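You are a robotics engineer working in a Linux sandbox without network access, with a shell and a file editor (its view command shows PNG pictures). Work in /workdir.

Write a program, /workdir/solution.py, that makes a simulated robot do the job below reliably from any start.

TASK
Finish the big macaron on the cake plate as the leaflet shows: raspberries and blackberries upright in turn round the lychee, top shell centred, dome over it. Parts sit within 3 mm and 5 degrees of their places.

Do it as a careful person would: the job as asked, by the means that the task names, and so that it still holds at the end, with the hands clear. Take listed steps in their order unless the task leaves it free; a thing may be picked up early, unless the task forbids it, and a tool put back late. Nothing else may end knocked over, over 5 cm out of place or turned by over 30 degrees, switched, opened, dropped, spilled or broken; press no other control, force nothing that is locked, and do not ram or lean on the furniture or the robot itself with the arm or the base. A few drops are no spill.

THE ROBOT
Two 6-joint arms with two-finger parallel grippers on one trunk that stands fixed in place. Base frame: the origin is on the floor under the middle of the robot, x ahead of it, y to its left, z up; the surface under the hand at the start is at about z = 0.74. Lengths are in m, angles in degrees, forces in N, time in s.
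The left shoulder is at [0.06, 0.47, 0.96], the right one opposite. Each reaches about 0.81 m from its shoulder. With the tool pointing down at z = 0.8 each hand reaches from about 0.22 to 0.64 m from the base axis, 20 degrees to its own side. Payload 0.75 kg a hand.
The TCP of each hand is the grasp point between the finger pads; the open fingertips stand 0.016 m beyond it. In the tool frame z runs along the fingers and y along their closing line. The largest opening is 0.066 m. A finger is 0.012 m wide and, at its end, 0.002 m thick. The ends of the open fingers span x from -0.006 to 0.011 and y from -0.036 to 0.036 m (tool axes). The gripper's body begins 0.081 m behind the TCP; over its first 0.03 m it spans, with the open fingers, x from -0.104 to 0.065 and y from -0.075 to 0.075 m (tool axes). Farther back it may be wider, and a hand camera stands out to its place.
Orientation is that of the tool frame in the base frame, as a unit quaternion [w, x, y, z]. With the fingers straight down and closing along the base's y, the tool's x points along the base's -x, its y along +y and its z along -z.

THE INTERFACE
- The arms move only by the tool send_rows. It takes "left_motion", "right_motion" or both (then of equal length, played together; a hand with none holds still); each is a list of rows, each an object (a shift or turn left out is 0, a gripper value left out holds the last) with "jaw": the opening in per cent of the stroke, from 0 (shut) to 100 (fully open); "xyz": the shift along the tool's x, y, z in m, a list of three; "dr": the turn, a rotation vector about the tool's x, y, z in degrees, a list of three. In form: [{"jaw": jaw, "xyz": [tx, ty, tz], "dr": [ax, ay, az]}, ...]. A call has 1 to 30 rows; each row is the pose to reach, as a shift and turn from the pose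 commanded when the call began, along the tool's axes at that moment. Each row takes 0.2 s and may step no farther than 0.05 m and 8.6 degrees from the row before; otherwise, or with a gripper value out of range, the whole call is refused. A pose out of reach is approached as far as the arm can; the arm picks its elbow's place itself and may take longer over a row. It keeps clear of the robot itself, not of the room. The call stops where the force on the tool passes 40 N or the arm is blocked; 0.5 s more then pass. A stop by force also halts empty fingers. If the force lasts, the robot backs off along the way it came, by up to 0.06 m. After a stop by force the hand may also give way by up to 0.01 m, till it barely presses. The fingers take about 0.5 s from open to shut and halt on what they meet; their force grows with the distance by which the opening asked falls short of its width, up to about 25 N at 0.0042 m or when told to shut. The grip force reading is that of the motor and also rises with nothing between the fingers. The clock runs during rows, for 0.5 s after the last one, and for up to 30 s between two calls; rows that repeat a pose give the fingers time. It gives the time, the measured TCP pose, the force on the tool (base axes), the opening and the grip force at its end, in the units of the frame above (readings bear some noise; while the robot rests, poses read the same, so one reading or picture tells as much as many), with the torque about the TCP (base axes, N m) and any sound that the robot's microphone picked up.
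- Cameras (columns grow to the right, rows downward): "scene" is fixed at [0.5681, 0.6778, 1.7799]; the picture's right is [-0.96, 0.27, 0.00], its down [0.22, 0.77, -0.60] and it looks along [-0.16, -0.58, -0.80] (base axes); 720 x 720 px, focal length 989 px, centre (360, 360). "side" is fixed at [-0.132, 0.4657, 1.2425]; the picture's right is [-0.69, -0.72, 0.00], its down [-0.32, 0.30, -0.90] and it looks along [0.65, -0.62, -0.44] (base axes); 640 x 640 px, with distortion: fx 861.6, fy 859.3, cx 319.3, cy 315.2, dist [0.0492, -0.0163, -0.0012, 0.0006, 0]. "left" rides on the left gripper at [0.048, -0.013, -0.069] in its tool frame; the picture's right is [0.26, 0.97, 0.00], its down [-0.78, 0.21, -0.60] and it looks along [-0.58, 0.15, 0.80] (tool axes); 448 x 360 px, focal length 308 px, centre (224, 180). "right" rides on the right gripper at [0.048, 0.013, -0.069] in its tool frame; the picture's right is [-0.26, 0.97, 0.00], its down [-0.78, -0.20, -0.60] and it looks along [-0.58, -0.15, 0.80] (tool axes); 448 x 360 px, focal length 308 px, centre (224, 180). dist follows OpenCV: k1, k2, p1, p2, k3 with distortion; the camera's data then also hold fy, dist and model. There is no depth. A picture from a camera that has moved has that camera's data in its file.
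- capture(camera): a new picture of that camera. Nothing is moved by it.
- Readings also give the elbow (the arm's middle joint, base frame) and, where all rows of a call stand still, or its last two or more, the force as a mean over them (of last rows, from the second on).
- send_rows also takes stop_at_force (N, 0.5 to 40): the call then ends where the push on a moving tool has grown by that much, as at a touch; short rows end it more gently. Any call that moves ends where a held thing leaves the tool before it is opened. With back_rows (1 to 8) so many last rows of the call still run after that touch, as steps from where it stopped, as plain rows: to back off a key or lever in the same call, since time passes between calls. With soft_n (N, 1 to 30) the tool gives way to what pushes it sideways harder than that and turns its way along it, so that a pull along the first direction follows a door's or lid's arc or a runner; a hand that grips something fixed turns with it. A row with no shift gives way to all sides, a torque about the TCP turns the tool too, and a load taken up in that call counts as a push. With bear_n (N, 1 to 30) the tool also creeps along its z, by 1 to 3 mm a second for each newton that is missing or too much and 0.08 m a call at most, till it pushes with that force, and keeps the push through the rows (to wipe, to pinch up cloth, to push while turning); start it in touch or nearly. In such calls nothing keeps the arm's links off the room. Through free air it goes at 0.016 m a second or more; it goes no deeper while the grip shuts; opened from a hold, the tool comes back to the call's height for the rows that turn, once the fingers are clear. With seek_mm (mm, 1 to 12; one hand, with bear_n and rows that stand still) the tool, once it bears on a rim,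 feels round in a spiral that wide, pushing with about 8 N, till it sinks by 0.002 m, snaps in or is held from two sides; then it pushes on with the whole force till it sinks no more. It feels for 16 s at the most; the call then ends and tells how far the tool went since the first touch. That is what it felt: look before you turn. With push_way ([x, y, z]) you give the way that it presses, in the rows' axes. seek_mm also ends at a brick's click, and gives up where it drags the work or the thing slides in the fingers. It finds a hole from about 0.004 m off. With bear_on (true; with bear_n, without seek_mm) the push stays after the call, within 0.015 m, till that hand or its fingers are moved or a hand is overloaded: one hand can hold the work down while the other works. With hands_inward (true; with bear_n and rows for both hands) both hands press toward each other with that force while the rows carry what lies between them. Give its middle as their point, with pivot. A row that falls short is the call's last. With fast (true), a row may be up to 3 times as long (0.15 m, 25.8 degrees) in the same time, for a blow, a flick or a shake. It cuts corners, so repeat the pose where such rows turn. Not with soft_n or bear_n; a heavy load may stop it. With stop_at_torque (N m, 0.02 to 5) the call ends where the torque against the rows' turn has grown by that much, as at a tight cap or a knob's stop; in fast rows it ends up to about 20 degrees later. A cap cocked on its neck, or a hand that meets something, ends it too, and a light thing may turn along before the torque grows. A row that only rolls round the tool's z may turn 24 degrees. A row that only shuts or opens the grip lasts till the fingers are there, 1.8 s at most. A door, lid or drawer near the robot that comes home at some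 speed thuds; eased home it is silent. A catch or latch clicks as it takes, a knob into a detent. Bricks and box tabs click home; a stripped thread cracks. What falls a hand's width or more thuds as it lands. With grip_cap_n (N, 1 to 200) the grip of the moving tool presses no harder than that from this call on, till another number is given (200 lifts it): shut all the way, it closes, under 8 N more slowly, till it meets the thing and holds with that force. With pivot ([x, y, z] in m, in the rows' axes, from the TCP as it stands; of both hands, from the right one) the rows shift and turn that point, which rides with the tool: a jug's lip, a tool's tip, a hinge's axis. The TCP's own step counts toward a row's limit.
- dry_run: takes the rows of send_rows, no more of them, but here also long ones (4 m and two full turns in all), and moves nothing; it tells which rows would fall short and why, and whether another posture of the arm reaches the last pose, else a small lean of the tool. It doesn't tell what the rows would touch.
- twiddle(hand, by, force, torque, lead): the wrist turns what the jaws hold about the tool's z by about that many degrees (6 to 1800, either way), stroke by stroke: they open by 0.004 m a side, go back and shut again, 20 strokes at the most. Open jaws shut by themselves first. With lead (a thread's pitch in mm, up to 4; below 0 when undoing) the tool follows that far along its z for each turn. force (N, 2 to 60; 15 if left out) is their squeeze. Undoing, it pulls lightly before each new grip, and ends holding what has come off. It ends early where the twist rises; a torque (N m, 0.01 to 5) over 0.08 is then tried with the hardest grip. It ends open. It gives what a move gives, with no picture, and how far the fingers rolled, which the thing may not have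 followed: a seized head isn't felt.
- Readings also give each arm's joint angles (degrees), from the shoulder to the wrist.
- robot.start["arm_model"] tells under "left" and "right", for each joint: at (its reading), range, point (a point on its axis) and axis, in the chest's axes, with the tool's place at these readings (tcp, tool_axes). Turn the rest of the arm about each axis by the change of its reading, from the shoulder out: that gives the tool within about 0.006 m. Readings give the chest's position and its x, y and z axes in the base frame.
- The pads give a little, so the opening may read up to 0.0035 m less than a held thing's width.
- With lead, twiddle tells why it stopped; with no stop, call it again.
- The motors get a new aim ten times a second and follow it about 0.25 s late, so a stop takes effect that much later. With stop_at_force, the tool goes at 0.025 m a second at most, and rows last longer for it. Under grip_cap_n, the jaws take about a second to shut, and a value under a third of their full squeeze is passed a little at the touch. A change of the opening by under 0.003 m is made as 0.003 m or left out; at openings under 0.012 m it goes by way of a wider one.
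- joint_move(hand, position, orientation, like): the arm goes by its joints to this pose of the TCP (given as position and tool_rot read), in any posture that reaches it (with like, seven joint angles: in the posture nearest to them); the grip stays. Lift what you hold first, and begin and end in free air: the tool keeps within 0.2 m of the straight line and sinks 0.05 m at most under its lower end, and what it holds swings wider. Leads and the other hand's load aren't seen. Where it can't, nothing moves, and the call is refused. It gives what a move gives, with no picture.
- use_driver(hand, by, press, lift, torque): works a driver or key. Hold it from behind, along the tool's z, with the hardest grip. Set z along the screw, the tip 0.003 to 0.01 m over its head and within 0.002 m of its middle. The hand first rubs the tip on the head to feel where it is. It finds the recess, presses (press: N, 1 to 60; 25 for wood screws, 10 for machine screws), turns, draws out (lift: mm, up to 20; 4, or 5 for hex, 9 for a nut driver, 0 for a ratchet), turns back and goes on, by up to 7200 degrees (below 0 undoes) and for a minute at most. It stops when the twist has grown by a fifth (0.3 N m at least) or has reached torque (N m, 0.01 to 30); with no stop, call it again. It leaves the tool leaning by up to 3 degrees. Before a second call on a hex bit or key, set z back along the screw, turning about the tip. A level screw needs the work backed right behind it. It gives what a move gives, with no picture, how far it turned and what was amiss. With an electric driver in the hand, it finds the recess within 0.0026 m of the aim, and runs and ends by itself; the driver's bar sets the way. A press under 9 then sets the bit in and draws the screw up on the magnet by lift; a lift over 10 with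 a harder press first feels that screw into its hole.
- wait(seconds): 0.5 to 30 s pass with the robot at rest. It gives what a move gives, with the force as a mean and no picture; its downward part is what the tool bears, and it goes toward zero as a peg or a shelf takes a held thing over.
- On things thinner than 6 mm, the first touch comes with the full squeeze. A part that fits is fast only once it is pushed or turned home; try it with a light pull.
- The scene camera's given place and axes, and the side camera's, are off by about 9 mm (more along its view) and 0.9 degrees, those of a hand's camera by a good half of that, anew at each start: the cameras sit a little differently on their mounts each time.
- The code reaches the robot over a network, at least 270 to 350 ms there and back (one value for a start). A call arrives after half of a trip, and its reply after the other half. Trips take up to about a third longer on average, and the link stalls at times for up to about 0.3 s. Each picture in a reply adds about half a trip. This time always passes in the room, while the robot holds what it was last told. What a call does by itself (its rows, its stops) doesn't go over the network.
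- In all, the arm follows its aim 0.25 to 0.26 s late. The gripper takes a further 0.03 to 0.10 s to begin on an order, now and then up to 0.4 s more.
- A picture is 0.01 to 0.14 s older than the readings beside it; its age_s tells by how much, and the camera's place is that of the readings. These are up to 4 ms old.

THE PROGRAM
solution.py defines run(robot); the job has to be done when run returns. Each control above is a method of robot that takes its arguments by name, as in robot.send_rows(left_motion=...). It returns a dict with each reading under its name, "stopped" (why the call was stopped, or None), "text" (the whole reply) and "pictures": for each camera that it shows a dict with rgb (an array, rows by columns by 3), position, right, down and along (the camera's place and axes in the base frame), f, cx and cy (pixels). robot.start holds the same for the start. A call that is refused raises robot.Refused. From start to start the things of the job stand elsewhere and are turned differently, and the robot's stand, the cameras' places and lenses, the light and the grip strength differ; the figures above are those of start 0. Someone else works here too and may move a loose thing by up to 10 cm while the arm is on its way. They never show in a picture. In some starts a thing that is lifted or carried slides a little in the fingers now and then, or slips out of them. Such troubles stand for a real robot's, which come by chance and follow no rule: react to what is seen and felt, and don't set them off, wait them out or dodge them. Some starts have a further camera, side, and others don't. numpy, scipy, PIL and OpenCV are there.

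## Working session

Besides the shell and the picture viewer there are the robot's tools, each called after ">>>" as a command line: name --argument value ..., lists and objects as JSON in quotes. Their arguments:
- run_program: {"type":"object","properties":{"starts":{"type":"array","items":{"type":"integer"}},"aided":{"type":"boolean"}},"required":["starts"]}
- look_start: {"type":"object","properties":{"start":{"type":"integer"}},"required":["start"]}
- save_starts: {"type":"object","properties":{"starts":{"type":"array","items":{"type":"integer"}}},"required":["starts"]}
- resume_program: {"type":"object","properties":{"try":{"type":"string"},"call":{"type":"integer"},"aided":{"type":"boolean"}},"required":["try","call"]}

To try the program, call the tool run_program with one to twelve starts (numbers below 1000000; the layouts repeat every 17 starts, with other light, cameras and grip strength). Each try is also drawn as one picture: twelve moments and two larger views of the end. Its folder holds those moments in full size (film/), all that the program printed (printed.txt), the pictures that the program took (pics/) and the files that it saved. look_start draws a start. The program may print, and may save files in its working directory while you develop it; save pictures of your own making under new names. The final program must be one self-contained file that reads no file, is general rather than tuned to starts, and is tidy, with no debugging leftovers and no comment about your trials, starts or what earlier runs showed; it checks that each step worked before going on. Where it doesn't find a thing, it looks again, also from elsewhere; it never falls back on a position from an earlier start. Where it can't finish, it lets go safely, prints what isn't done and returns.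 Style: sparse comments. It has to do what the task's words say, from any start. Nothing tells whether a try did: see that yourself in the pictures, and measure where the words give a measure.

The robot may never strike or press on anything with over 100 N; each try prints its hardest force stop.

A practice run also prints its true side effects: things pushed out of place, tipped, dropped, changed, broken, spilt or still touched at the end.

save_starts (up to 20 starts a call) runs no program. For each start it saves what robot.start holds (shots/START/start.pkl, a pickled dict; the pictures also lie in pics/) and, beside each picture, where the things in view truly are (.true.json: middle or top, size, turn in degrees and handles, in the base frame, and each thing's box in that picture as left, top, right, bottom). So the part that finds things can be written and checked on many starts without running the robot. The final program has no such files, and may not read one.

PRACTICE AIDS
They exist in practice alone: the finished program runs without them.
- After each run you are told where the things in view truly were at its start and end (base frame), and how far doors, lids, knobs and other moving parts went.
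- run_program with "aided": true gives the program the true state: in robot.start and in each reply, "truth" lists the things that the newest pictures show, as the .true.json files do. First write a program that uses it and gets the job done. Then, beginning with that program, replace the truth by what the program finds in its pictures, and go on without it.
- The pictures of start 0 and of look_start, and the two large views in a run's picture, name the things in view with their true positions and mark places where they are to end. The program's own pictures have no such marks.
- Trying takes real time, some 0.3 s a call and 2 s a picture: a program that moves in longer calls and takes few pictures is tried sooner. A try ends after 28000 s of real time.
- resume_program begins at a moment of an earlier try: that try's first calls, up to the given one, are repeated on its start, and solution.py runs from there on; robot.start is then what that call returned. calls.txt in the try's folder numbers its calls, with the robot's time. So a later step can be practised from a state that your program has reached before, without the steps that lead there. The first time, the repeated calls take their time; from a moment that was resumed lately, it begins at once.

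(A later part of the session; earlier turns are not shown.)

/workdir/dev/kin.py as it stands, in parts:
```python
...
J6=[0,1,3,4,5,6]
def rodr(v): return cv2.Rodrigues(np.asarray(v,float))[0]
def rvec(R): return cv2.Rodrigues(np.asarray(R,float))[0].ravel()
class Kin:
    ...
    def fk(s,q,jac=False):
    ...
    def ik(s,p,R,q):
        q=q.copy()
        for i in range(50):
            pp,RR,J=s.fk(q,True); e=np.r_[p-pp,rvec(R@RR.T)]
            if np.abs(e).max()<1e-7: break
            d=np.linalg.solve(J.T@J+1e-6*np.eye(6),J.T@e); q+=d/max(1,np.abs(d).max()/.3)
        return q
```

View /tmp/m.png

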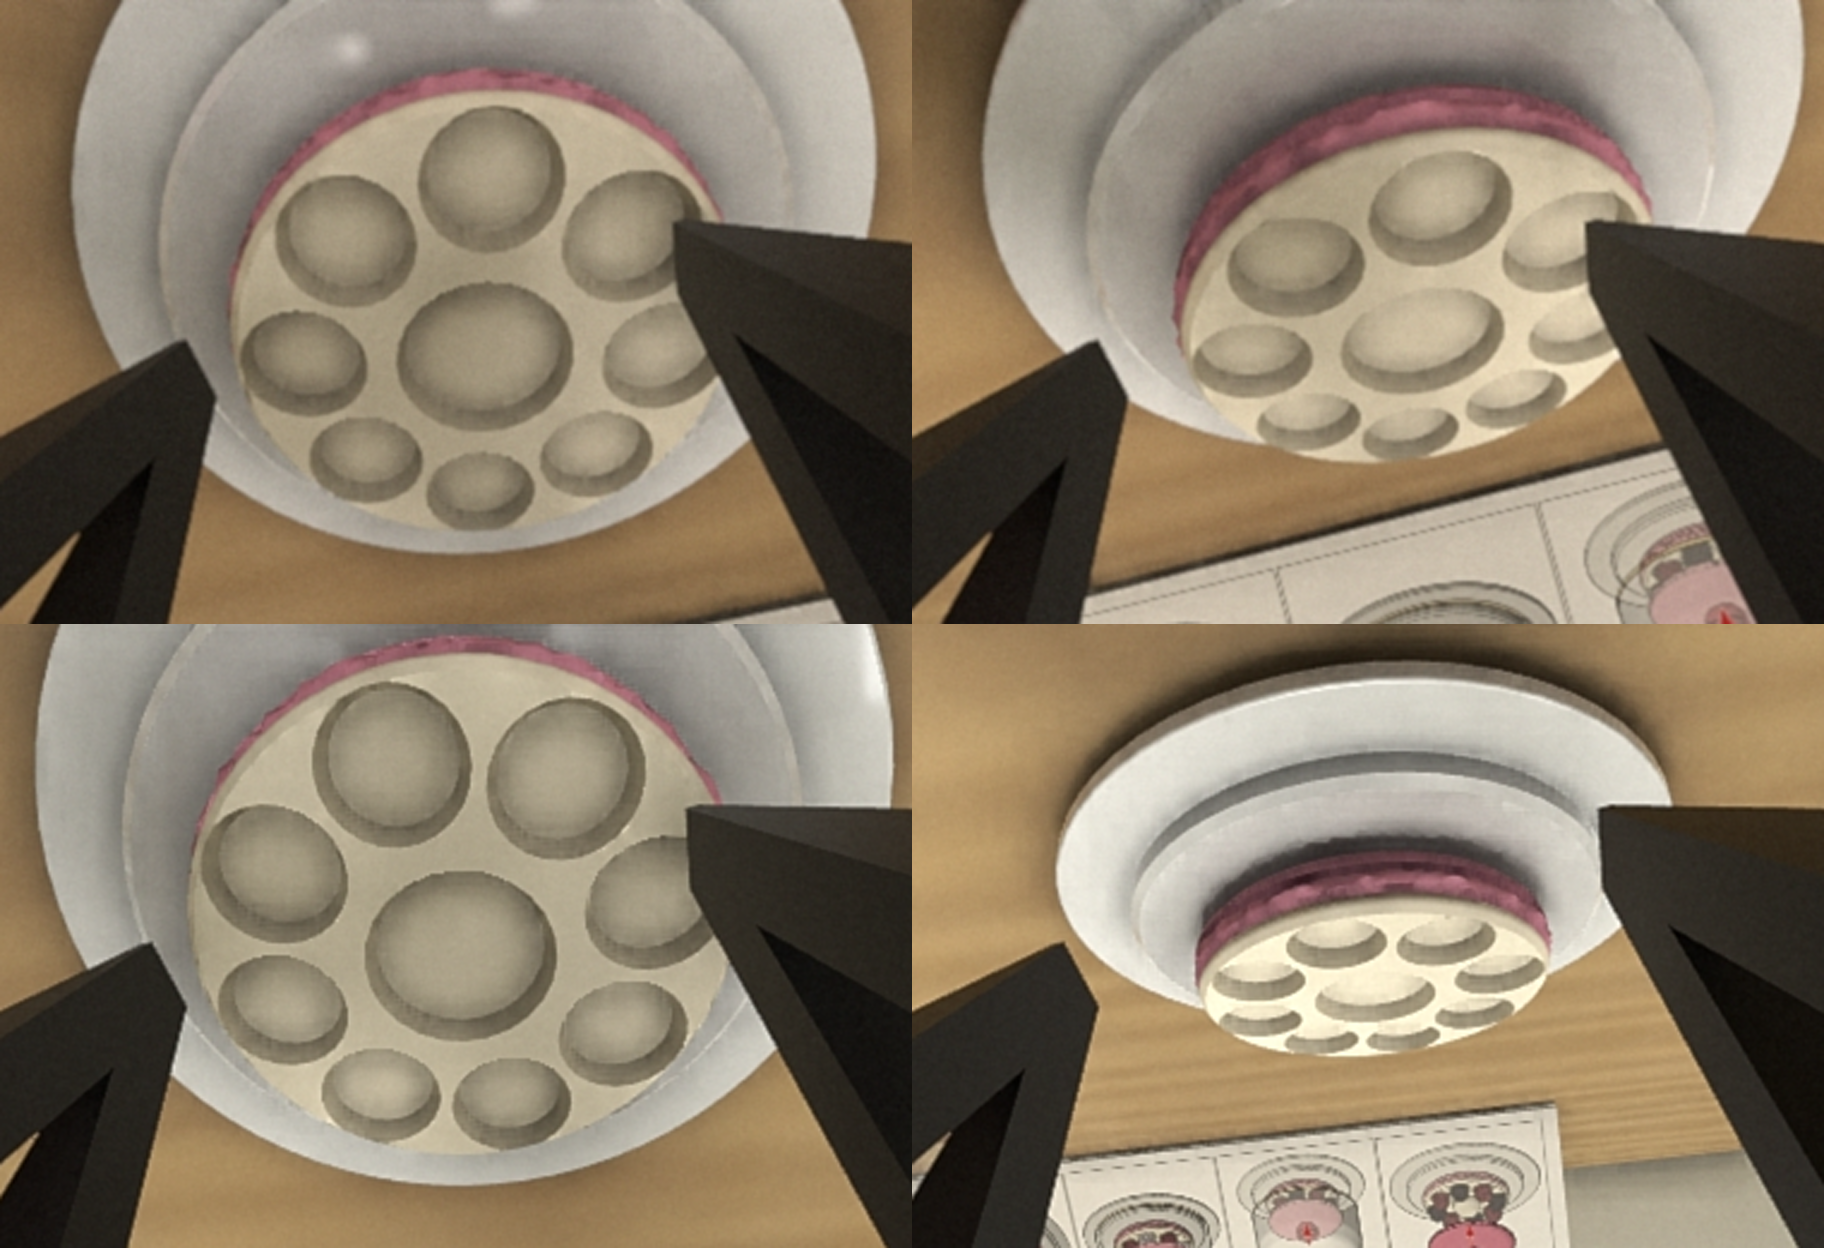

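```bash
cd /workdir; cat > dev/vis0.py <<'E'
import numpy as np, cv2
from kin import rodr, rvec
from scipy.optimize import least_squares
from scipy.ndimage import map_coordinates
class Cam:
    def __init__(s,pic=None,p=None,R=None):
        s.f=pic['f']; s.c=np.array([pic['cx'],pic['cy']]); s.rgb=pic['rgb']
        s.p=np.array(pic['position'],float) if p is None else p
        if R is None:
            u,_,v=np.linalg.svd(np.array([pic['right'],pic['down'],pic['along']]).T); R=u@v
        s.R=R
    def proj(s,X):
        Y=(X-s.p)@s.R
        return Y[...,:2]/Y[...,2:]*s.f+s.c-PIX
    def ray(s,uv):
        uv=np.asarray(uv,float)
        d=np.concatenate([(uv+PIX-s.c)/s.f,np.ones(uv.shape[:-1]+(1,))],-1)
        return d@s.R.T
    def hit(s,uv,z):
        d=s.ray(uv); return s.p+d*((z-s.p[2])/d[...,2:])
PIX=0.5
def rectify(cam,img,c,z,half,res):
    g=np.arange(-half,half+res/2,res); X,Y=np.meshgrid(c[0]+g,c[1]+g)
    uv=cam.proj(np.stack([X,Y,np.full_like(X,z)],-1)).astype(np.float32)
    return cv2.remap(img,uv[...,0],uv[...,1],cv2.INTER_LINEAR)
E
cat > /tmp/d.py <<'E'
import sys; sys.path.insert(0,'dev')
import pickle
from vis0 import *
ims=[]
for s in [4]:
    d=pickle.load(open(f'runs/004_start{s}/log.pkl','rb'))
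    c=[t for t in d['start']['truth'] if t['name']=='cake plate'][0]['centre']
    for e in [e for e in d['log'] if e['kind']=='pic' and e['tag']=='pose' and e['side']=='right'][:12]:
        im=rectify(Cam(e['pic']),e['pic']['rgb'],c,.775,.055,.00025)[:,:,::-1].copy()
        cv2.drawMarker(im,(220,220),(0,0,255))
        ims.append(im)
cv2.imwrite('/tmp/m.png',np.vstack([np.hstack(ims[i*4:i*4+4]) for i in range(3)]))
E
python3 /tmp/d.py
```

```text
(no output)
```

View /tmp/m.png

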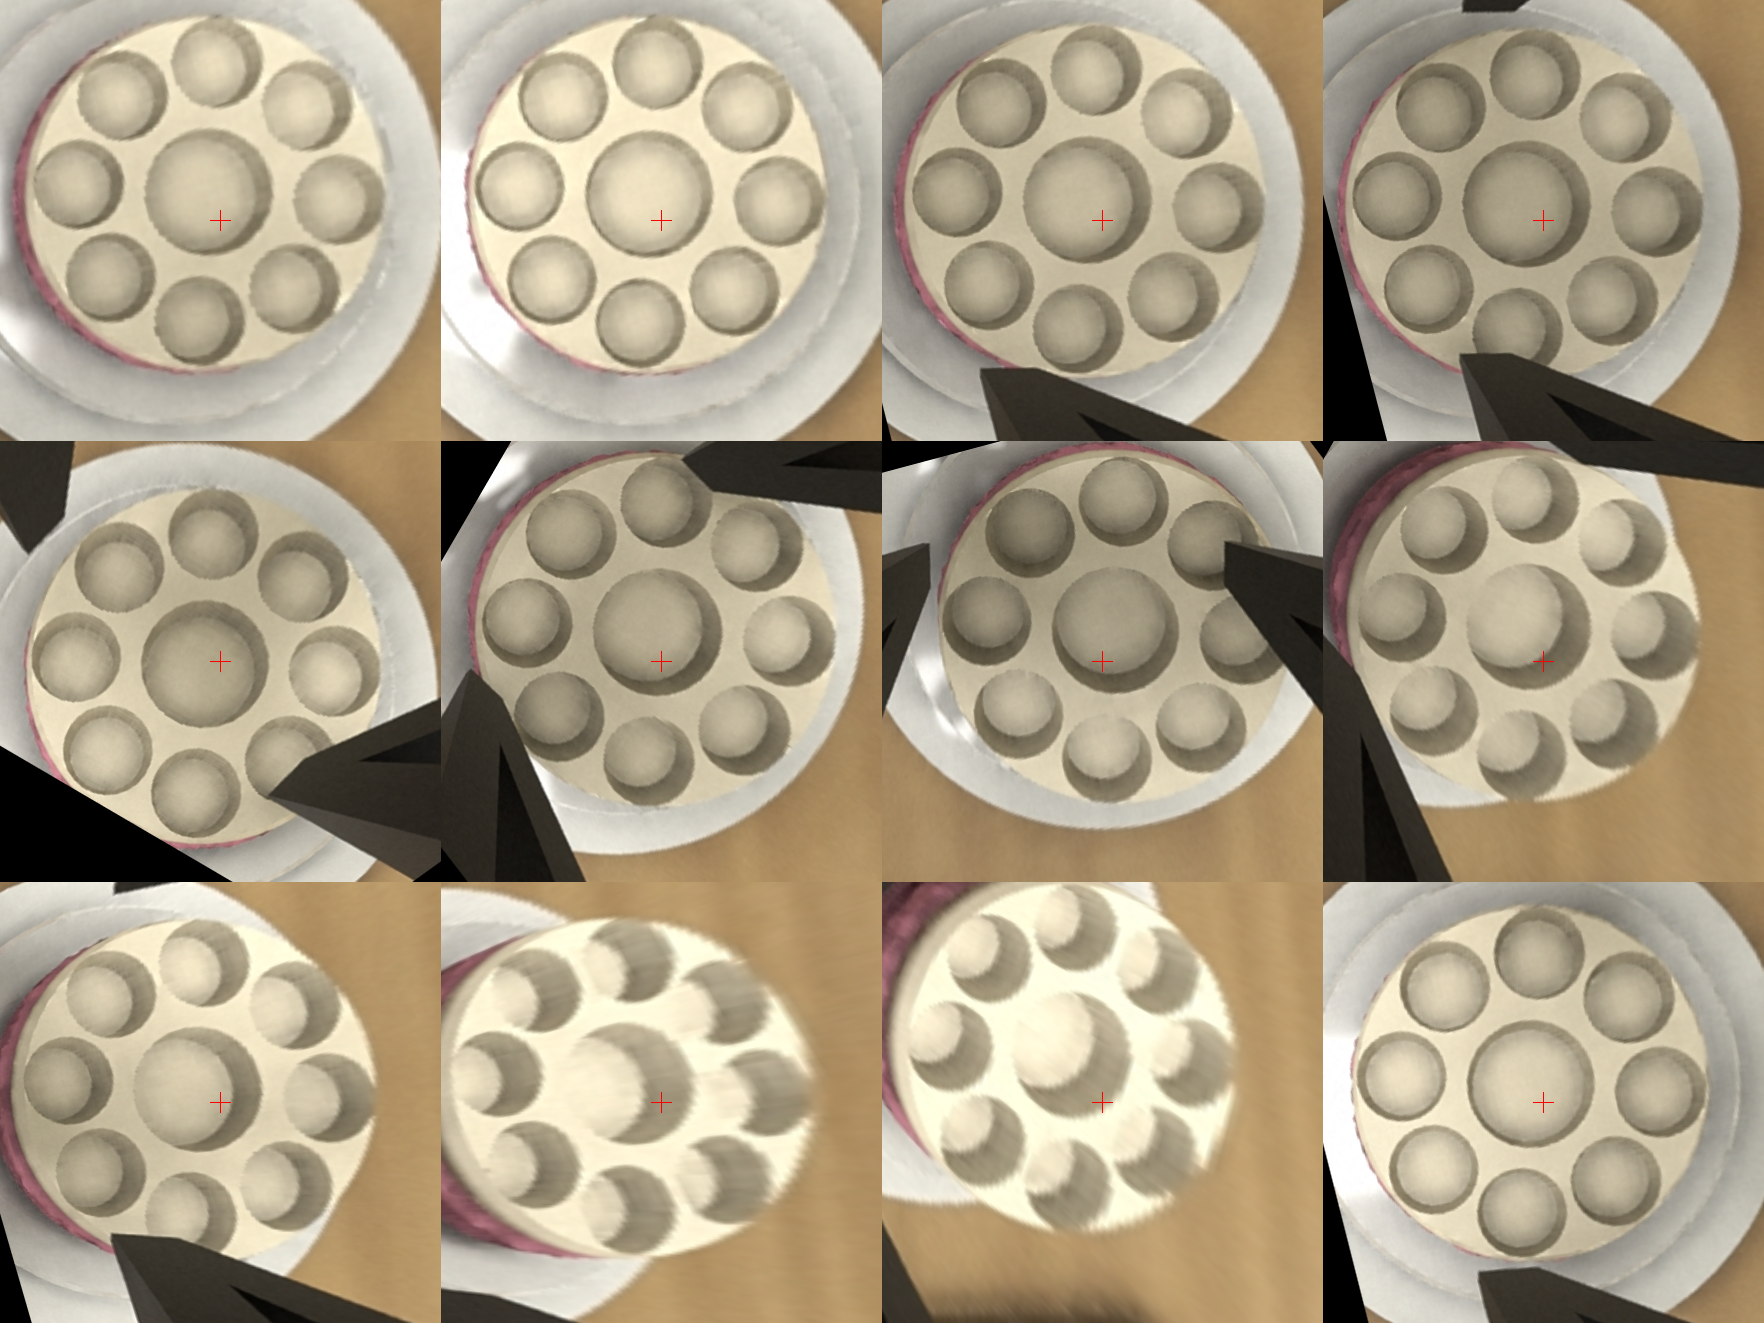

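```bash
cd /workdir; cat > /tmp/e.py <<'E'
import sys; sys.path.insert(0,'dev')
import pickle
from vis0 import *
np.set_printoptions(precision=2,suppress=True,linewidth=200)
def wells(G,yaw,n=40):
    a=np.arange(n)*2*np.pi/n; u=np.stack([np.cos(a),np.sin(a),0*a],1)
    C=[np.array([np.cos(yaw+k*np.pi/4),np.sin(yaw+k*np.pi/4),0])*G[0] for k in range(8)]
    P=np.vstack([c+u*G[1] for c in C]+[u*G[2]]); return P,np.vstack([u]*9)
def coarse(cam,c):
    g=cv2.GaussianBlur(np.log(cam.rgb.astype(np.float32).mean(2)+10),(0,0),.8)
    res=.001
    im=rectify(cam,g,c,.775,.08,res); gx=cv2.Sobel(im,-1,1,0); gy=cv2.Sobel(im,-1,0,1); m=np.hypot(gx,gy)+.15; gx/=m; gy/=m
    best=(-1,)
    for yaw in np.radians(np.arange(0,45,3)):
        P,N=wells([.0325,.011,.0155],yaw); T=np.zeros((101,101,2),np.float32); ij=np.round(P[:,:2]/res).astype(int)+50
        T[ij[:,1],ij[:,0]]=N[:,:2]
        S=cv2.matchTemplate(np.dstack([gx,gy]),T,cv2.TM_CCORR); _,v,_,l=cv2.minMaxLoc(cv2.GaussianBlur(S,(0,0),1))
        if v>best[0]: best=(v,np.array([c[0]+(l[0]-30)*res,c[1]+(l[1]-30)*res,.775]),yaw)
    return best
def search(cam,g,X,N,rng,bad):
    uv=cam.proj(X); T=np.cross([0,0,1.],N); t=cam.proj(X+T*1e-4)-uv; n=np.stack([t[:,1],-t[:,0]],1); n/=np.linalg.norm(n,axis=1)[:,None]
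    n*=np.sign(((cam.proj(X+N*1e-4)-uv)*n).sum(1))[:,None]
    s=np.arange(-rng-1,rng+1.01,.25); pts=uv[:,None]+s[None,:,None]*n[:,None]
    v=map_coordinates(g,[pts[...,1],pts[...,0]],order=1,cval=np.nan); b=map_coordinates(bad,[pts[...,1],pts[...,0]],order=0,cval=1).any(1)
    d=np.nan_to_num(v[:,8:]-v[:,:-8]); k=d.argmax(1); i=np.arange(len(k)); ok=~b&(k>0)&(k<d.shape[1]-1)&(d[i,k]>.04)
    k=np.clip(k,1,d.shape[1]-2); den=d[i,k-1]-2*d[i,k]+d[i,k+1]; off=s[4:-4][k]+.25*.5*(d[i,k-1]-d[i,k+1])/np.where(den<0,den,-1)
    return uv+off[:,None]*n,n,ok
def rim(G,n=120):
    a=np.arange(n)*2*np.pi/n; u=np.stack([np.cos(a),np.sin(a),0*a],1)
    return u*.078+[0,0,-G[3]],u
G=np.array([.0325,.011,.0155,.030])
views=[]
for s in [0,4,10]:
    d=pickle.load(open(f'runs/004_start{s}/log.pkl','rb'))
    tp=[t for t in d['start']['truth'] if t['name']=='cake plate'][0]; c=np.array(tp['centre']); c[2]=.775
    for i,e in enumerate([e for e in d['log'] if e['kind']=='pic' and e['tag']=='pose' and e['side']=='right']):
        if s==10 and i>10: continue
        cam=Cam(e['pic']); v,cc,yaw=coarse(cam,c)
        ty=np.radians(tp['yaw']); dy=(yaw-ty+np.pi/8)%(np.pi/4)-np.pi/8
        Rz=rodr([0,0,-dy]); cam.p=Rz@(cam.p-cc); cam.R=Rz@cam.R
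        rgb=cam.rgb.astype(np.float32); g=cv2.GaussianBlur(np.log(rgb.mean(2)+10),(0,0),.6); 
        sat=cv2.GaussianBlur(np.log((rgb[...,0]+10)/(rgb[...,2]+10)),(0,0),.6)
        views.append(dict(s=s,i=i,e=e,cam=cam,yaw=ty,g=g,sat=sat,bad=cv2.dilate((rgb.max(2)<70).astype(np.uint8),np.ones((5,5))),c=c,dy=dy))
def res(v,G,x):
    cam=Cam(v['e']['pic'],v['cam'].p+x[:3]*1e-3,rodr(x[3:]*.01)@v['cam'].R)
    X=np.vstack([wells(G,v['yaw'])[0],rim(G)[0]])
    return (((cam.proj(X)-v['uv'])*v['n']).sum(1))[v['ok']],cam
for it,rng in enumerate([5,4,3,2,2,2,2]):
    H=np.zeros((4,4));b=np.zeros(4)
    for v in views:
        for rep in range(2):
            P,N=wells(G,v['yaw']); a=search(v['cam'],v['g'],P,N,rng,v['bad']); P,N=rim(G); bb=search(v['cam'],v['sat'],P,N,rng+3,v['bad'])
            far=((P-v['cam'].p)*N).sum(1)>0.005
            v['uv']=np.vstack([a[0],bb[0]]);v['n']=np.vstack([a[1],bb[1]]);v['ok']=np.r_[a[2],bb[2]&far&(it>0)]
            r=least_squares(lambda x:res(v,G,x)[0],np.zeros(6),loss='cauchy',f_scale=.5); v['cam']=res(v,G,r.x)[1]
        r0=res(v,G,np.zeros(6))[0]; w=1/(1+(r0/.5)**2)
        J=np.stack([(res(v,G,np.eye(6)[k]*1e-3)[0]-r0)/1e-3 for k in range(6)]+[(res(v,G+np.eye(4)[k]*1e-6,np.zeros(6))[0]-r0)/1e-3 for k in range(4)],1)
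        A=J.T@(J*w[:,None]); gg=J.T@(w*r0); S=A[6:,:6]@np.linalg.inv(A[:6,:6]); H+=A[6:,6:]-S@A[:6,6:]; b+=gg[6:]-S@gg[:6]; v['med']=np.median(abs(r0))
    G=G-np.linalg.solve(H,b)*1e-3; print(G*1e3)
out=[]
for v in views:
    c0=Cam(v['e']['pic']); cam=v['cam']; e=v['e']
    dR=cam.R@c0.R.T; pt=cam.p+v['c']+dR@(e['p']-c0.p)
    print(v['s'],v['i'],e['q'],'n',v['ok'].sum(),'med %.2f'%v['med'],'dtcp',(pt-e['p'])*1e3,'dR',np.degrees(rvec(dR)))
    out.append(dict(s=v['s'],e={k:x for k,x in e.items() if k!='pic'},cp=cam.p+v['c'],cR=cam.R,rp=c0.p,rR=c0.R))
pickle.dump(out,open('/tmp/plateposes.pkl','wb'))
pickle.dump(views,open('/tmp/views.pkl','wb'))
E
time python3 /tmp/e.py
```

```text
Traceback (most recent call last):
  File "/tmp/e.py", line 59, in <module>
    G=G-np.linalg.solve(H,b)*1e-3; print(G*1e3)
        ~~~~~~~~~~~~~~~^^^^^
numpy.linalg.LinAlgError: Singular matrix

real	0m3.746s
user	0m3.093s
sys	0m0.208s
```

```bash
cd /workdir; sed -i 's/G=G-np.linalg.solve(H,b)\*1e-3/G=G-np.linalg.solve(H+np.eye(4)*(1e6 if it==0 else 1),b)*1e-3/' /tmp/e.py; sed -i 's/\[5,4,3,2,2,2,2\]/[5,4,3,2,2,2,2,2,2]/' /tmp/e.py; time python3 /tmp/e.py
```

```text
[32.5 11.  15.5 30. ]
[31.44 10.82 15.32 29.38]
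[31.59 10.91 15.44 27.7 ]
[31.79 10.99 15.54 26.23]
[31.92 11.04 15.61 25.47]
[31.98 11.06 15.64 25.18]
[32.   11.06 15.65 25.09]
[32.   11.07 15.65 25.05]
[32.01 11.07 15.66 25.04]
0 0 [45.8 43.7  0.  54.7  0.2 82.9 45.6] n 437 med 0.15 dtcp [-1.1   1.2   6.02] dR [ 1.8   1.46 -5.23]
0 1 [ 41.7  63.8   0.   16.8   6.9 108.   43.5] n 464 med 0.17 dtcp [0.37 1.46 6.14] dR [ 1.14  1.23 -4.51]
0 2 [45.3 47.3  0.  60.8 -3.4 71.1 46. ] n 421 med 0.15 dtcp [-1.8   1.04  5.71] dR [ 1.94  1.22 -5.58]
0 3 [43.9 49.7  0.  59.1 -3.4 69.1 44.9] n 404 med 0.14 dtcp [-1.75  0.89  5.68] dR [ 2.03  1.23 -5.62]
0 4 [43.9 51.9  0.  54.7 -3.4 71.1 90. ] n 400 med 0.15 dtcp [-0.19  0.72  5.7 ] dR [ 2.23  1.39 -5.53]
0 5 [43.3 50.9  0.  59.7 -3.5 68.4 -0.2] n 409 med 0.14 dtcp [-2.68  0.16  5.44] dR [ 1.96  1.   -5.65]
0 6 [ 42.6  50.8   0.   59.1  -3.5  68.8 -46. ] n 397 med 0.14 dtcp [-2.75 -1.41  5.43] dR [ 2.17  0.83 -5.65]
0 7 [42.6 35.8  0.  91.4 -4.  31.9 -0.1] n 91 med 0.68 dtcp [26.46 12.69 -2.95] dR [  2.11   6.44 -20.21]
0 8 [ 50.9  39.7   0.   82.3 -26.7  46.2  67.5] n 358 med 0.17 dtcp [-3.61 -1.47  3.46] dR [ 3.16  1.42 -5.65]
0 9 [ 63.2  34.2   0.   98.3 -54.7  43.7 102.3] n 334 med 0.29 dtcp [-4.76 -4.16  0.89] dR [ 3.58  1.56 -5.36]
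0 10 [ 43.4  21.    0.  121.2 -69.9   1.8  66.5] n 331 med 0.37 dtcp [-3.4  -6.57  3.97] dR [ 3.55  2.56 -5.58]
0 11 [ 43.3  21.    0.  121.3 -69.8   1.8  66.5] n 332 med 0.36 dtcp [-3.49 -6.23  3.85] dR [ 3.52  2.48 -5.69]
0 12 [ 43.3  21.    0.  121.3 -69.8   1.8  66.5] n 327 med 0.33 dtcp [-3.51 -6.4   4.15] dR [ 3.47  2.57 -5.6 ]
4 0 [61.7 44.4  0.  53.6 -0.1 83.5 61.7] n 440 med 0.13 dtcp [ 5.54  1.94 -0.36] dR [0.5  1.29 4.46]
4 1 [ 54.3  65.4   0.   14.4  11.8 109.3  57.4] n 457 med 0.13 dtcp [ 5.21  2.1  -1.52] dR [1.55 1.25 4.6 ]
4 2 [59.2 49.5  0.  56.4 -0.8 76.1 59.1] n 426 med 0.12 dtcp [ 5.49  2.56 -0.47] dR [0.48 1.31 4.38]
4 3 [57.9 51.   0.  56.4 -0.9 73.4 58. ] n 410 med 0.15 dtcp [ 5.43  2.91 -0.38] dR [0.39 1.22 4.37]
4 4 [ 57.9  53.    0.   52.5  -0.7  75.  102.7] n 403 med 0.15 dtcp [ 4.7  -2.08 -0.46] dR [0.74 1.12 4.38]
4 5 [57.3 51.4  0.  58.8 -0.9 72.1 12.7] n 402 med 0.15 dtcp [ 2.73  6.66 -1.03] dR [0.17 1.11 4.32]
4 6 [ 56.4  51.3   0.   58.8  -0.8  72.  -33.3] n 388 med 0.18 dtcp [-1.94  7.32 -0.47] dR [0.12 0.77 4.35]
4 7 [59.5 36.2  0.  90.2 -9.5 36.4 20.7] n 387 med 0.16 dtcp [4.1  6.77 1.21] dR [-0.94 -0.05  3.94]
4 8 [ 66.   43.1   0.   74.7 -22.6  56.6  77.5] n 399 med 0.16 dtcp [6.09 2.1  1.19] dR [-1.09  1.25  3.89]
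4 9 [ 78.8  40.6   0.   83.1 -42.2  58.2 101.7] n 348 med 0.23 dtcp [5.57 1.26 2.9 ] dR [-2.07  1.08  3.32]
4 10 [ 65.2  21.    0.  118.5 -56.   14.9  71.2] n 366 med 0.23 dtcp [5.45 5.62 3.35] dR [-1.68 -0.99  3.22]
4 11 [ 51.6  70.1   0.   15.4  14.3 106.1  53.4] n 428 med 0.13 dtcp [ 4.59  2.56 -1.52] dR [1.82 1.12 4.47]
4 12 [62.5 42.6  0.  59.9 -1.3 78.2 61.3] n 436 med 0.14 dtcp [ 5.7  2.4 -0.1] dR [0.32 1.3  4.38]
10 0 [50.1 27.1  0.  83.9  0.1 70.3 50. ] n 438 med 0.13 dtcp [ 3.26  2.65 -0.34] dR [-0.45 -0.82  1.79]
10 1 [42.6 39.2  0.  64.   9.9 88.6 41.8] n 452 med 0.13 dtcp [ 3.99  2.49 -1.75] dR [-0.4  -0.79  1.52]
10 2 [47.1 34.9  0.  82.8  0.4 64.7 47. ] n 424 med 0.13 dtcp [3.14 2.27 0.02] dR [-0.45 -0.76  1.92]
10 3 [45.4 37.   0.  82.8  0.4 61.2 45.6] n 407 med 0.15 dtcp [3.33 2.38 0.5 ] dR [-0.48 -0.71  1.92]
10 4 [45.6 38.1  0.  81.2  0.1 61.5 90.6] n 403 med 0.16 dtcp [4.19 0.03 0.3 ] dR [ 0.01 -0.82  1.93]
10 5 [45.  37.9  0.  83.9 -0.2 60.6  0.2] n 399 med 0.16 dtcp [1.04 3.55 0.46] dR [-0.86 -1.02  1.99]
10 6 [ 44.1  37.7   0.   83.6  -0.1  60.7 -45.7] n 359 med 0.15 dtcp [-1.61  2.7   0.56] dR [-0.98 -1.53  1.99]
10 7 [ 44.7  25.4   0.  109.    0.7  27.7  -1. ] n 386 med 0.16 dtcp [-0.46  3.37  2.42] dR [-0.93 -1.13  2.04]
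10 8 [ 54.3  28.8   0.  100.9 -24.5  41.7  71.3] n 399 med 0.16 dtcp [1.18 3.48 2.05] dR [-0.45 -0.41  2.35]
10 9 [ 68.7  24.2   0.  112.2 -50.2  43.2 105.7] n 350 med 0.21 dtcp [-1.2   3.64  1.35] dR [-0.66 -0.05  2.62]
10 10 [ 46.6  10.8   0.  135.  -77.    1.2  78.4] n 357 med 0.20 dtcp [-6.86  3.4   1.62] dR [-0.89 -0.04  2.61]
real	0m10.249s
user	0m9.178s
sys	0m0.308s
```

```bash
cd /workdir; cat > /tmp/f.py <<'E'
import sys; sys.path.insert(0,'dev')
import pickle
from vis0 import *
from kin import *
np.set_printoptions(precision=2,suppress=True,linewidth=200)
out=pickle.load(open('/tmp/plateposes.pkl','rb'))
for s in [0,4,10]:
    d=pickle.load(open(f'runs/004_start{s}/log.pkl','rb')); K=Kin(d['start'],'right')
    V=[v for i,v in enumerate([v for v in out if v['s']==s]) if not(s==0 and i in(7,11,12))]
    for v in V:
        v['q']=K.ik(v['e']['p'],v['e']['R'],np.radians(v['e']['q'])[J6]); v['J']=K.fk(v['q'],True)[2]
    print('mount',[ (v['e']['R'].T@(v['rp']-v['e']['p'])*1e3).round(1) for v in V[:3]])
    def f(x):
        r=[]
        for v in V:
            e=v['e']; dd=v['J']@np.radians(x[:6]); dR=rodr(dd[3:])
            p=e['p']+dd[:3]+dR@e['R']@x[6:9]*1e-3+x[12:15]*1e-3; R=rodr(np.radians([0,0,x[15]]))@dR@v['rR']@rodr(np.radians(x[9:12]))
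            dM=v['cR']@v['rR'].T; pt=v['cp']+dM@(e['p']-v['rp'])
            r.append(np.r_[(pt-p)*1e3/.3,np.degrees(rvec(v['cR']@R.T))/.1])
        return np.r_[np.ravel(r),x/np.array([2]*6+[4]*3+[.5]*3+[.4]*3+[.4])]
    r=least_squares(f,np.zeros(16)); print(s,r.x); print((r.fun[:-16].reshape(-1,6)*[.3,.3,.3,.1,.1,.1]))
E
python3 /tmp/f.py
```

```text
mount [array([ 47.5,  12.6, -68.9]), array([ 47.7,  12.5, -70.1]), array([ 47.8,  12.5, -69.1])]
0 [-0.79 -0.3   0.39  2.34 -0.53  3.89  0.71  1.64 -5.25 -0.03 -0.29  0.16 -1.04 -0.84 -0.21  0.09]
[[ 0.36 -0.39  0.09  0.09  0.15  0.01]
 [-0.09 -0.22 -0.71  0.05  0.06 -0.04]
 [-0.1  -0.12  0.19 -0.01  0.04  0.01]
 [-0.17 -0.07  0.07 -0.01  0.04 -0.  ]
 [-0.05 -0.14  0.01  0.12  0.08 -0.01]
 [-0.12  0.01 -0.11 -0.05  0.    0.04]
 [-0.08 -0.17 -0.12  0.03 -0.11  0.  ]
 [ 0.02  0.31  0.24 -0.04  0.07 -0.02]
 [-0.12  0.29  0.26 -0.02 -0.07 -0.04]
 [-0.24  0.04 -0.03  0.34 -0.27  0.06]]
mount [array([ 47.7,  12.1, -69.2]), array([ 48.2,  12.4, -69.9]), array([ 47.9,  12.1, -69.3])]
4 [-0.13  0.05 -0.34  0.8   0.23 -3.87 -6.45  0.96  1.5   0.48  0.06 -0.24  0.18 -0.12  0.04  0.63]
[[ 0.18 -0.51  0.01  0.02  0.02 -0.03]
 [ 0.38  0.13 -0.15  0.01  0.07 -0.06]
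 [-0.08 -0.05 -0.02  0.01  0.02  0.02]
 [-0.26  0.28 -0.02 -0.04  0.02  0.02]
 [-0.07  0.19 -0.16 -0.05  0.09 -0.01]
 [-0.18 -0.08 -0.45  0.03 -0.02  0.01]
 [ 0.03 -0.36  0.04  0.11  0.    0.02]
 [ 0.09  0.23 -0.24  0.01 -0.05  0.05]
 [-0.04  0.17  0.04 -0.02  0.12 -0.01]
 [-0.33 -0.    0.59  0.07 -0.05  0.05]
 [ 0.25 -0.07  0.17  0.05 -0.04  0.06]
 [-0.15  0.29  0.05  0.01 -0.01 -0.05]
 [ 0.28 -0.28  0.18 -0.03  0.06 -0.04]]
mount [array([ 48.1,  12.6, -69.2]), array([ 48.4,  12.8, -69.1]), array([ 48.4,  12.8, -69.1])]
10 [ 0.42 -0.22  0.61 -1.14 -1.02 -0.87 -2.5   1.92 -1.59  0.35 -0.2  -0.34  0.51 -0.19 -0.32 -0.03]
[[-0.29  0.58 -0.38  0.   -0.04 -0.02]
 [ 0.05  0.56 -0.17  0.01  0.   -0.01]
 [-0.19  0.14 -0.13  0.02 -0.04 -0.01]
 [ 0.15  0.22  0.16  0.02  0.   -0.05]
 [ 0.32  0.09 -0.12  0.13 -0.17 -0.03]
 [-0.03  0.21  0.2  -0.16 -0.04 -0.03]
 [-0.37  0.05  0.25 -0.32 -0.15 -0.03]
 [ 0.45 -0.03  0.52 -0.09  0.01 -0.03]
 [ 0.08 -0.42 -0.12  0.06 -0.03  0.04]
 [-0.21 -0.98 -0.87 -0.03 -0.19  0.17]
 [ 0.33 -0.53  0.49  0.05 -0.13  0.01]]
```

```bash
cd /workdir; cat > /tmp/b.py <<'E'
import pickle,numpy as np,cv2
ims=[]
d=pickle.load(open(f'runs/004_start4/log.pkl','rb'))
for side in ['left','right']:
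    P=[e for e in d['log'] if e['kind']=='pic' and e['tag']=='jaw' and e['side']==side]
    print([e['w'] for e in P])
    for k in [0,2,3]:
        im=(255*(P[k]['pic']['rgb'][:,:,::-1]/255.)**.5).astype(np.uint8)
        ims.append(cv2.resize(im,None,fx=1.4,fy=1.4,interpolation=cv2.INTER_CUBIC))
cv2.imwrite('/tmp/m.png',np.vstack([np.hstack(ims[i*3:i*3+3]) for i in range(2)]))
E
python3 /tmp/b.py
```

```text
[0.066, 0.0501, 0.033, 0.0231, 0.0129, 0.0, 0.066]
[0.066, 0.0501, 0.033, 0.0231, 0.0129, 0.0, 0.066]
```

View /tmp/m.png

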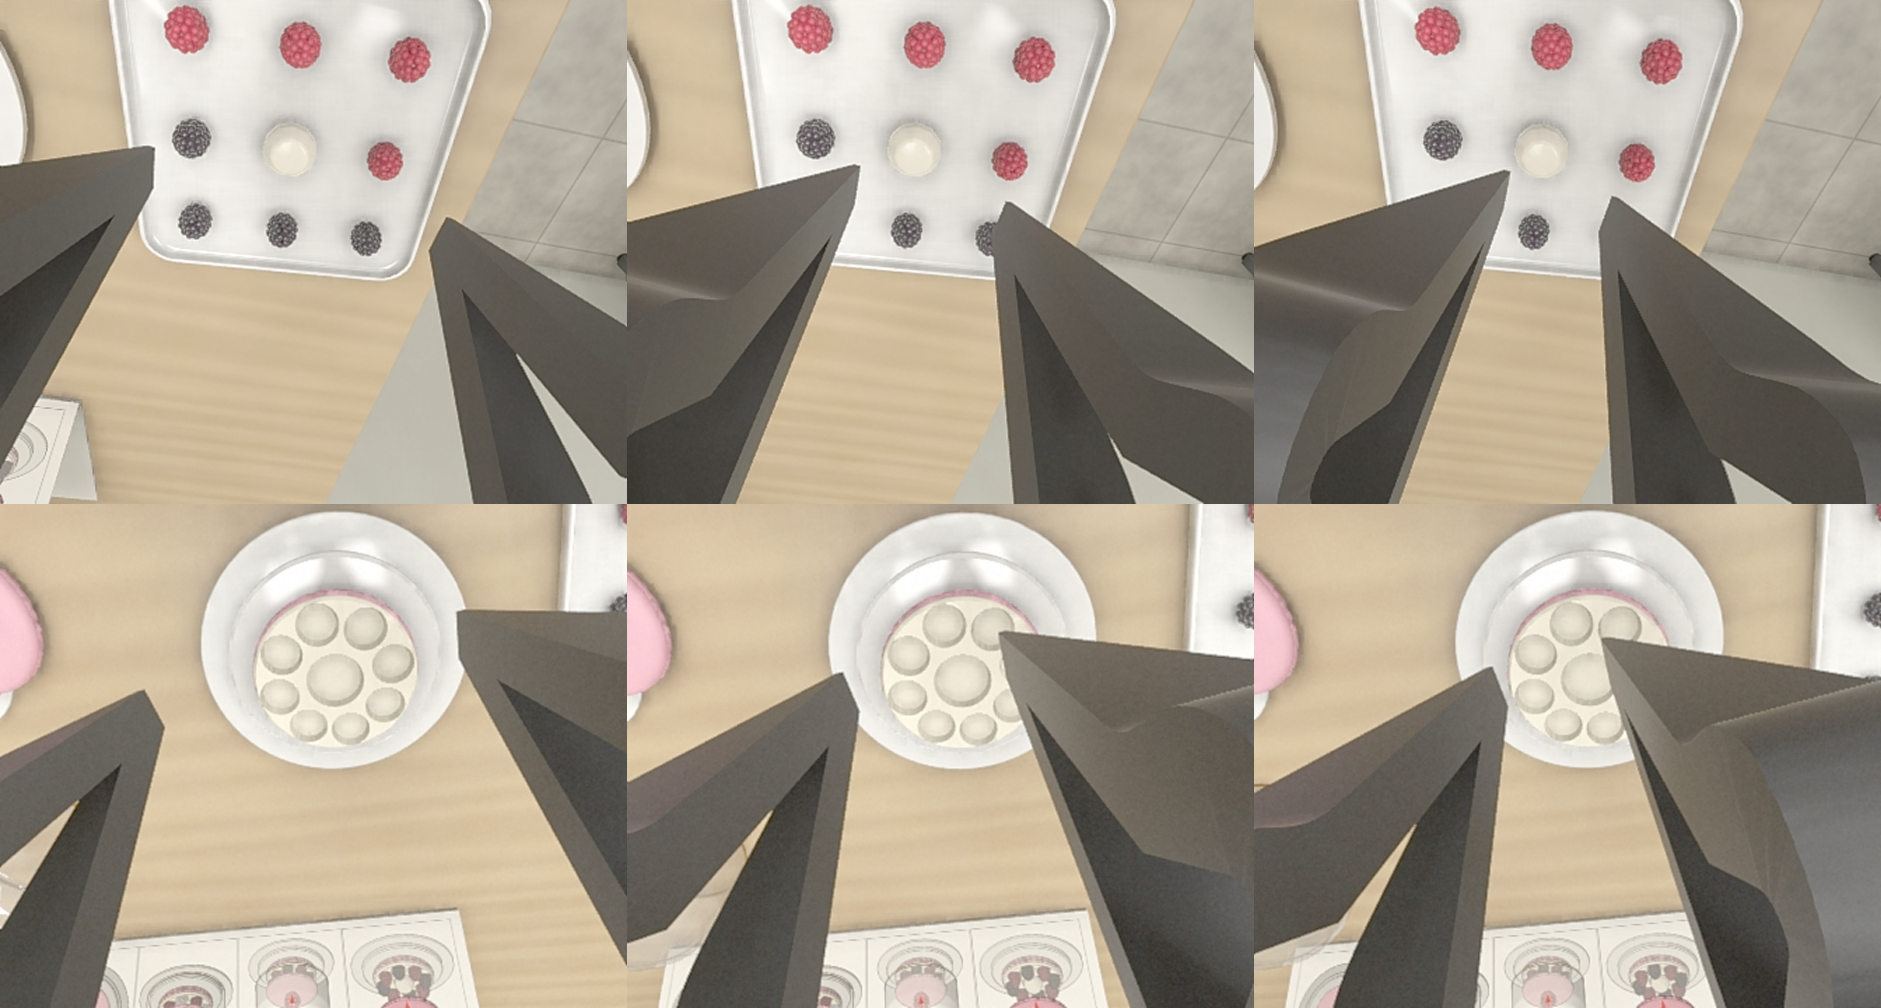

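```bash
cd /workdir; cat > /tmp/g.py <<'E'
import sys; sys.path.insert(0,'dev')
import pickle
from vis0 import *
np.set_printoptions(precision=2,suppress=True,linewidth=200)
d=pickle.load(open(f'runs/004_start4/log.pkl','rb'))
# nominal mounts
for side in ['left','right']:
    Rs=[];ps=[]
    for s in range(17):
        st=pickle.load(open(f'shots/{s}/start.pkl','rb')); m=st['arm_model'][side]; A=np.array(m['tool_axes']).T; c=Cam(st['pictures'][side])
        Rs.append(A.T@c.R); ps.append(A.T@(c.p-np.array(st[side+'_position'])))
    np.set_printoptions(precision=5)
    print(side,np.mean(ps,0),np.std(ps,0),np.mean(Rs,0),np.std(Rs,0).max())
R=np.mean(Rs,0); p=np.mean(ps,0)+np.array([-6.45,.96,1.5])*1e-3; R=R@rodr(np.radians([.48,.06,-.24]))
P=[e for e in d['log'] if e['kind']=='pic' and e['tag']=='jaw' and e['side']=='right']
cam=Cam(P[0]['pic'],p,R)
np.set_printoptions(precision=1)
for k,e in enumerate(P[:4]):
    m=(e['pic']['rgb'].max(2)<60).astype(np.uint8)
    for c in cv2.findContours(m,cv2.RETR_EXTERNAL,cv2.CHAIN_APPROX_NONE)[0]:
        if cv2.contourArea(c)<3000: continue
        pts=cv2.approxPolyDP(c,1.5,True)[:,0]; sg=1 if pts[:,0].mean()>224 else -1
        r=cam.ray(pts); X=p+r*((sg*e['w']/2-p[1])/r[:,1:2])
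        print(e['w'],sg,[(tuple(map(int,a)),(b[[0,2]]*1e3)) for a,b in zip(pts,X)][:8])
E
python3 /tmp/g.py
```

```text
left [ 0.04777 -0.01256 -0.06993] [0.00047 0.00047 0.00031] [[ 0.25623 -0.77568 -0.57675]
 [ 0.9666   0.20564  0.15288]
 [ 0.00001 -0.59667  0.8025 ]] 0.0008608109792693385
right [ 0.04783  0.01258 -0.06894] [0.0008  0.0004  0.00078] [[-0.25576 -0.77581 -0.57681]
 [ 0.96673 -0.20521 -0.15263]
 [ 0.00003 -0.59667  0.80249]] 0.000839557426307749
0.066 -1 [((102, 134), array([ 8.4, 15.5])), ((84, 141), array([11.7,  5.4])), ((84, 144), array([11.2,  4.6])), ((82, 142), array([12. ,  4.3])), ((78, 144), array([12.5,  2.3])), ((77, 148), array([12.1,  1. ])), ((74, 147), array([12.9,  0.2])), ((76, 145), array([12.8,  1.3]))]
0.066 1 [((327, 77), array([ 9.7, 13.2])), ((329, 111), array([-0.1, 13.3])), ((447, 327), array([ -6.8, -44.9])), ((447, 78), array([ 25.8, -35.9])), ((445, 76), array([ 25.9, -35.5])), ((447, 74), array([ 26.2, -35.8])), ((447, 64), array([ 27.1, -35.5])), ((445, 67), array([ 26.7, -35.3]))]
0.0501 -1 [((127, 128), array([ 8.1, 15.9])), ((123, 128), array([ 9.4, 13.5])), ((116, 134), array([10.4,  7.9])), ((115, 132), array([11.,  8.])), ((62, 158), array([ 18.3, -16.6])), ((61, 163), array([ 17.9, -17.6])), ((64, 164), array([ 17.2, -17.1])), ((63, 166), array([ 17.1, -17.6]))]
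0.0501 1 [((313, 84), array([17.5, -8.6])), ((314, 90), array([16.5, -9.1])), ((310, 87), array([15.7, -5.3])), ((309, 90), array([14.5, -3.9])), ((328, 99), array([ 18.9, -19.5])), ((325, 103), array([ 17.2, -17.3])), ((327, 107), array([ 17. , -18.5])), ((323, 110), array([ 15.1, -15.4]))]
0.033 -1 [((153, 121), array([ 8.5, 15.5])), ((0, 199), array([ 26.2, -40.7])), ((0, 230), array([ 23.9, -43.4])), ((3, 231), array([ 23.5, -43.2])), ((8, 228), array([ 23.3, -42.5])), ((13, 230), array([ 22.6, -42.2])), ((0, 235), array([ 23.5, -43.8])), ((0, 312), array([ 18.2, -49.8]))]
0.033 1 [((274, 92), array([ 23.9, -23.8])), ((280, 93), array([ 27.4, -33.3])), ((281, 96), array([ 27.3, -33.9])), ((282, 93), array([ 28.3, -35.6])), ((285, 93), array([ 29.5, -38.6])), ((290, 97), array([ 30.5, -42.2])), ((289, 99), array([ 29.9, -41.2])), ((286, 97), array([ 29.2, -39. ]))]
0.0231 -1 [((169, 117), array([ 8.5, 15.6])), ((147, 127), array([14.9, -3.4])), ((0, 207), array([ 28.2, -45.7])), ((0, 229), array([ 26.8, -47.3])), ((41, 225), array([ 23.5, -43.5])), ((29, 230), array([ 24.3, -45. ])), ((0, 232), array([ 26.6, -47.5])), ((0, 320), array([ 21.6, -53.2]))]
0.0231 1 [((257, 97), array([ 123. , -270.2])), ((260, 98), array([  84.3, -172.5])), ((260, 103), array([  95.4, -194.4])), ((257, 100), array([ 146.5, -321.9])), ((256, 104), array([  506.9, -1160.3])), ((253, 102), array([-82.8, 230.8])), ((295, 160), array([ 54.6, -86.7])), ((295, 164), array([ 55.2, -87.1]))]
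```

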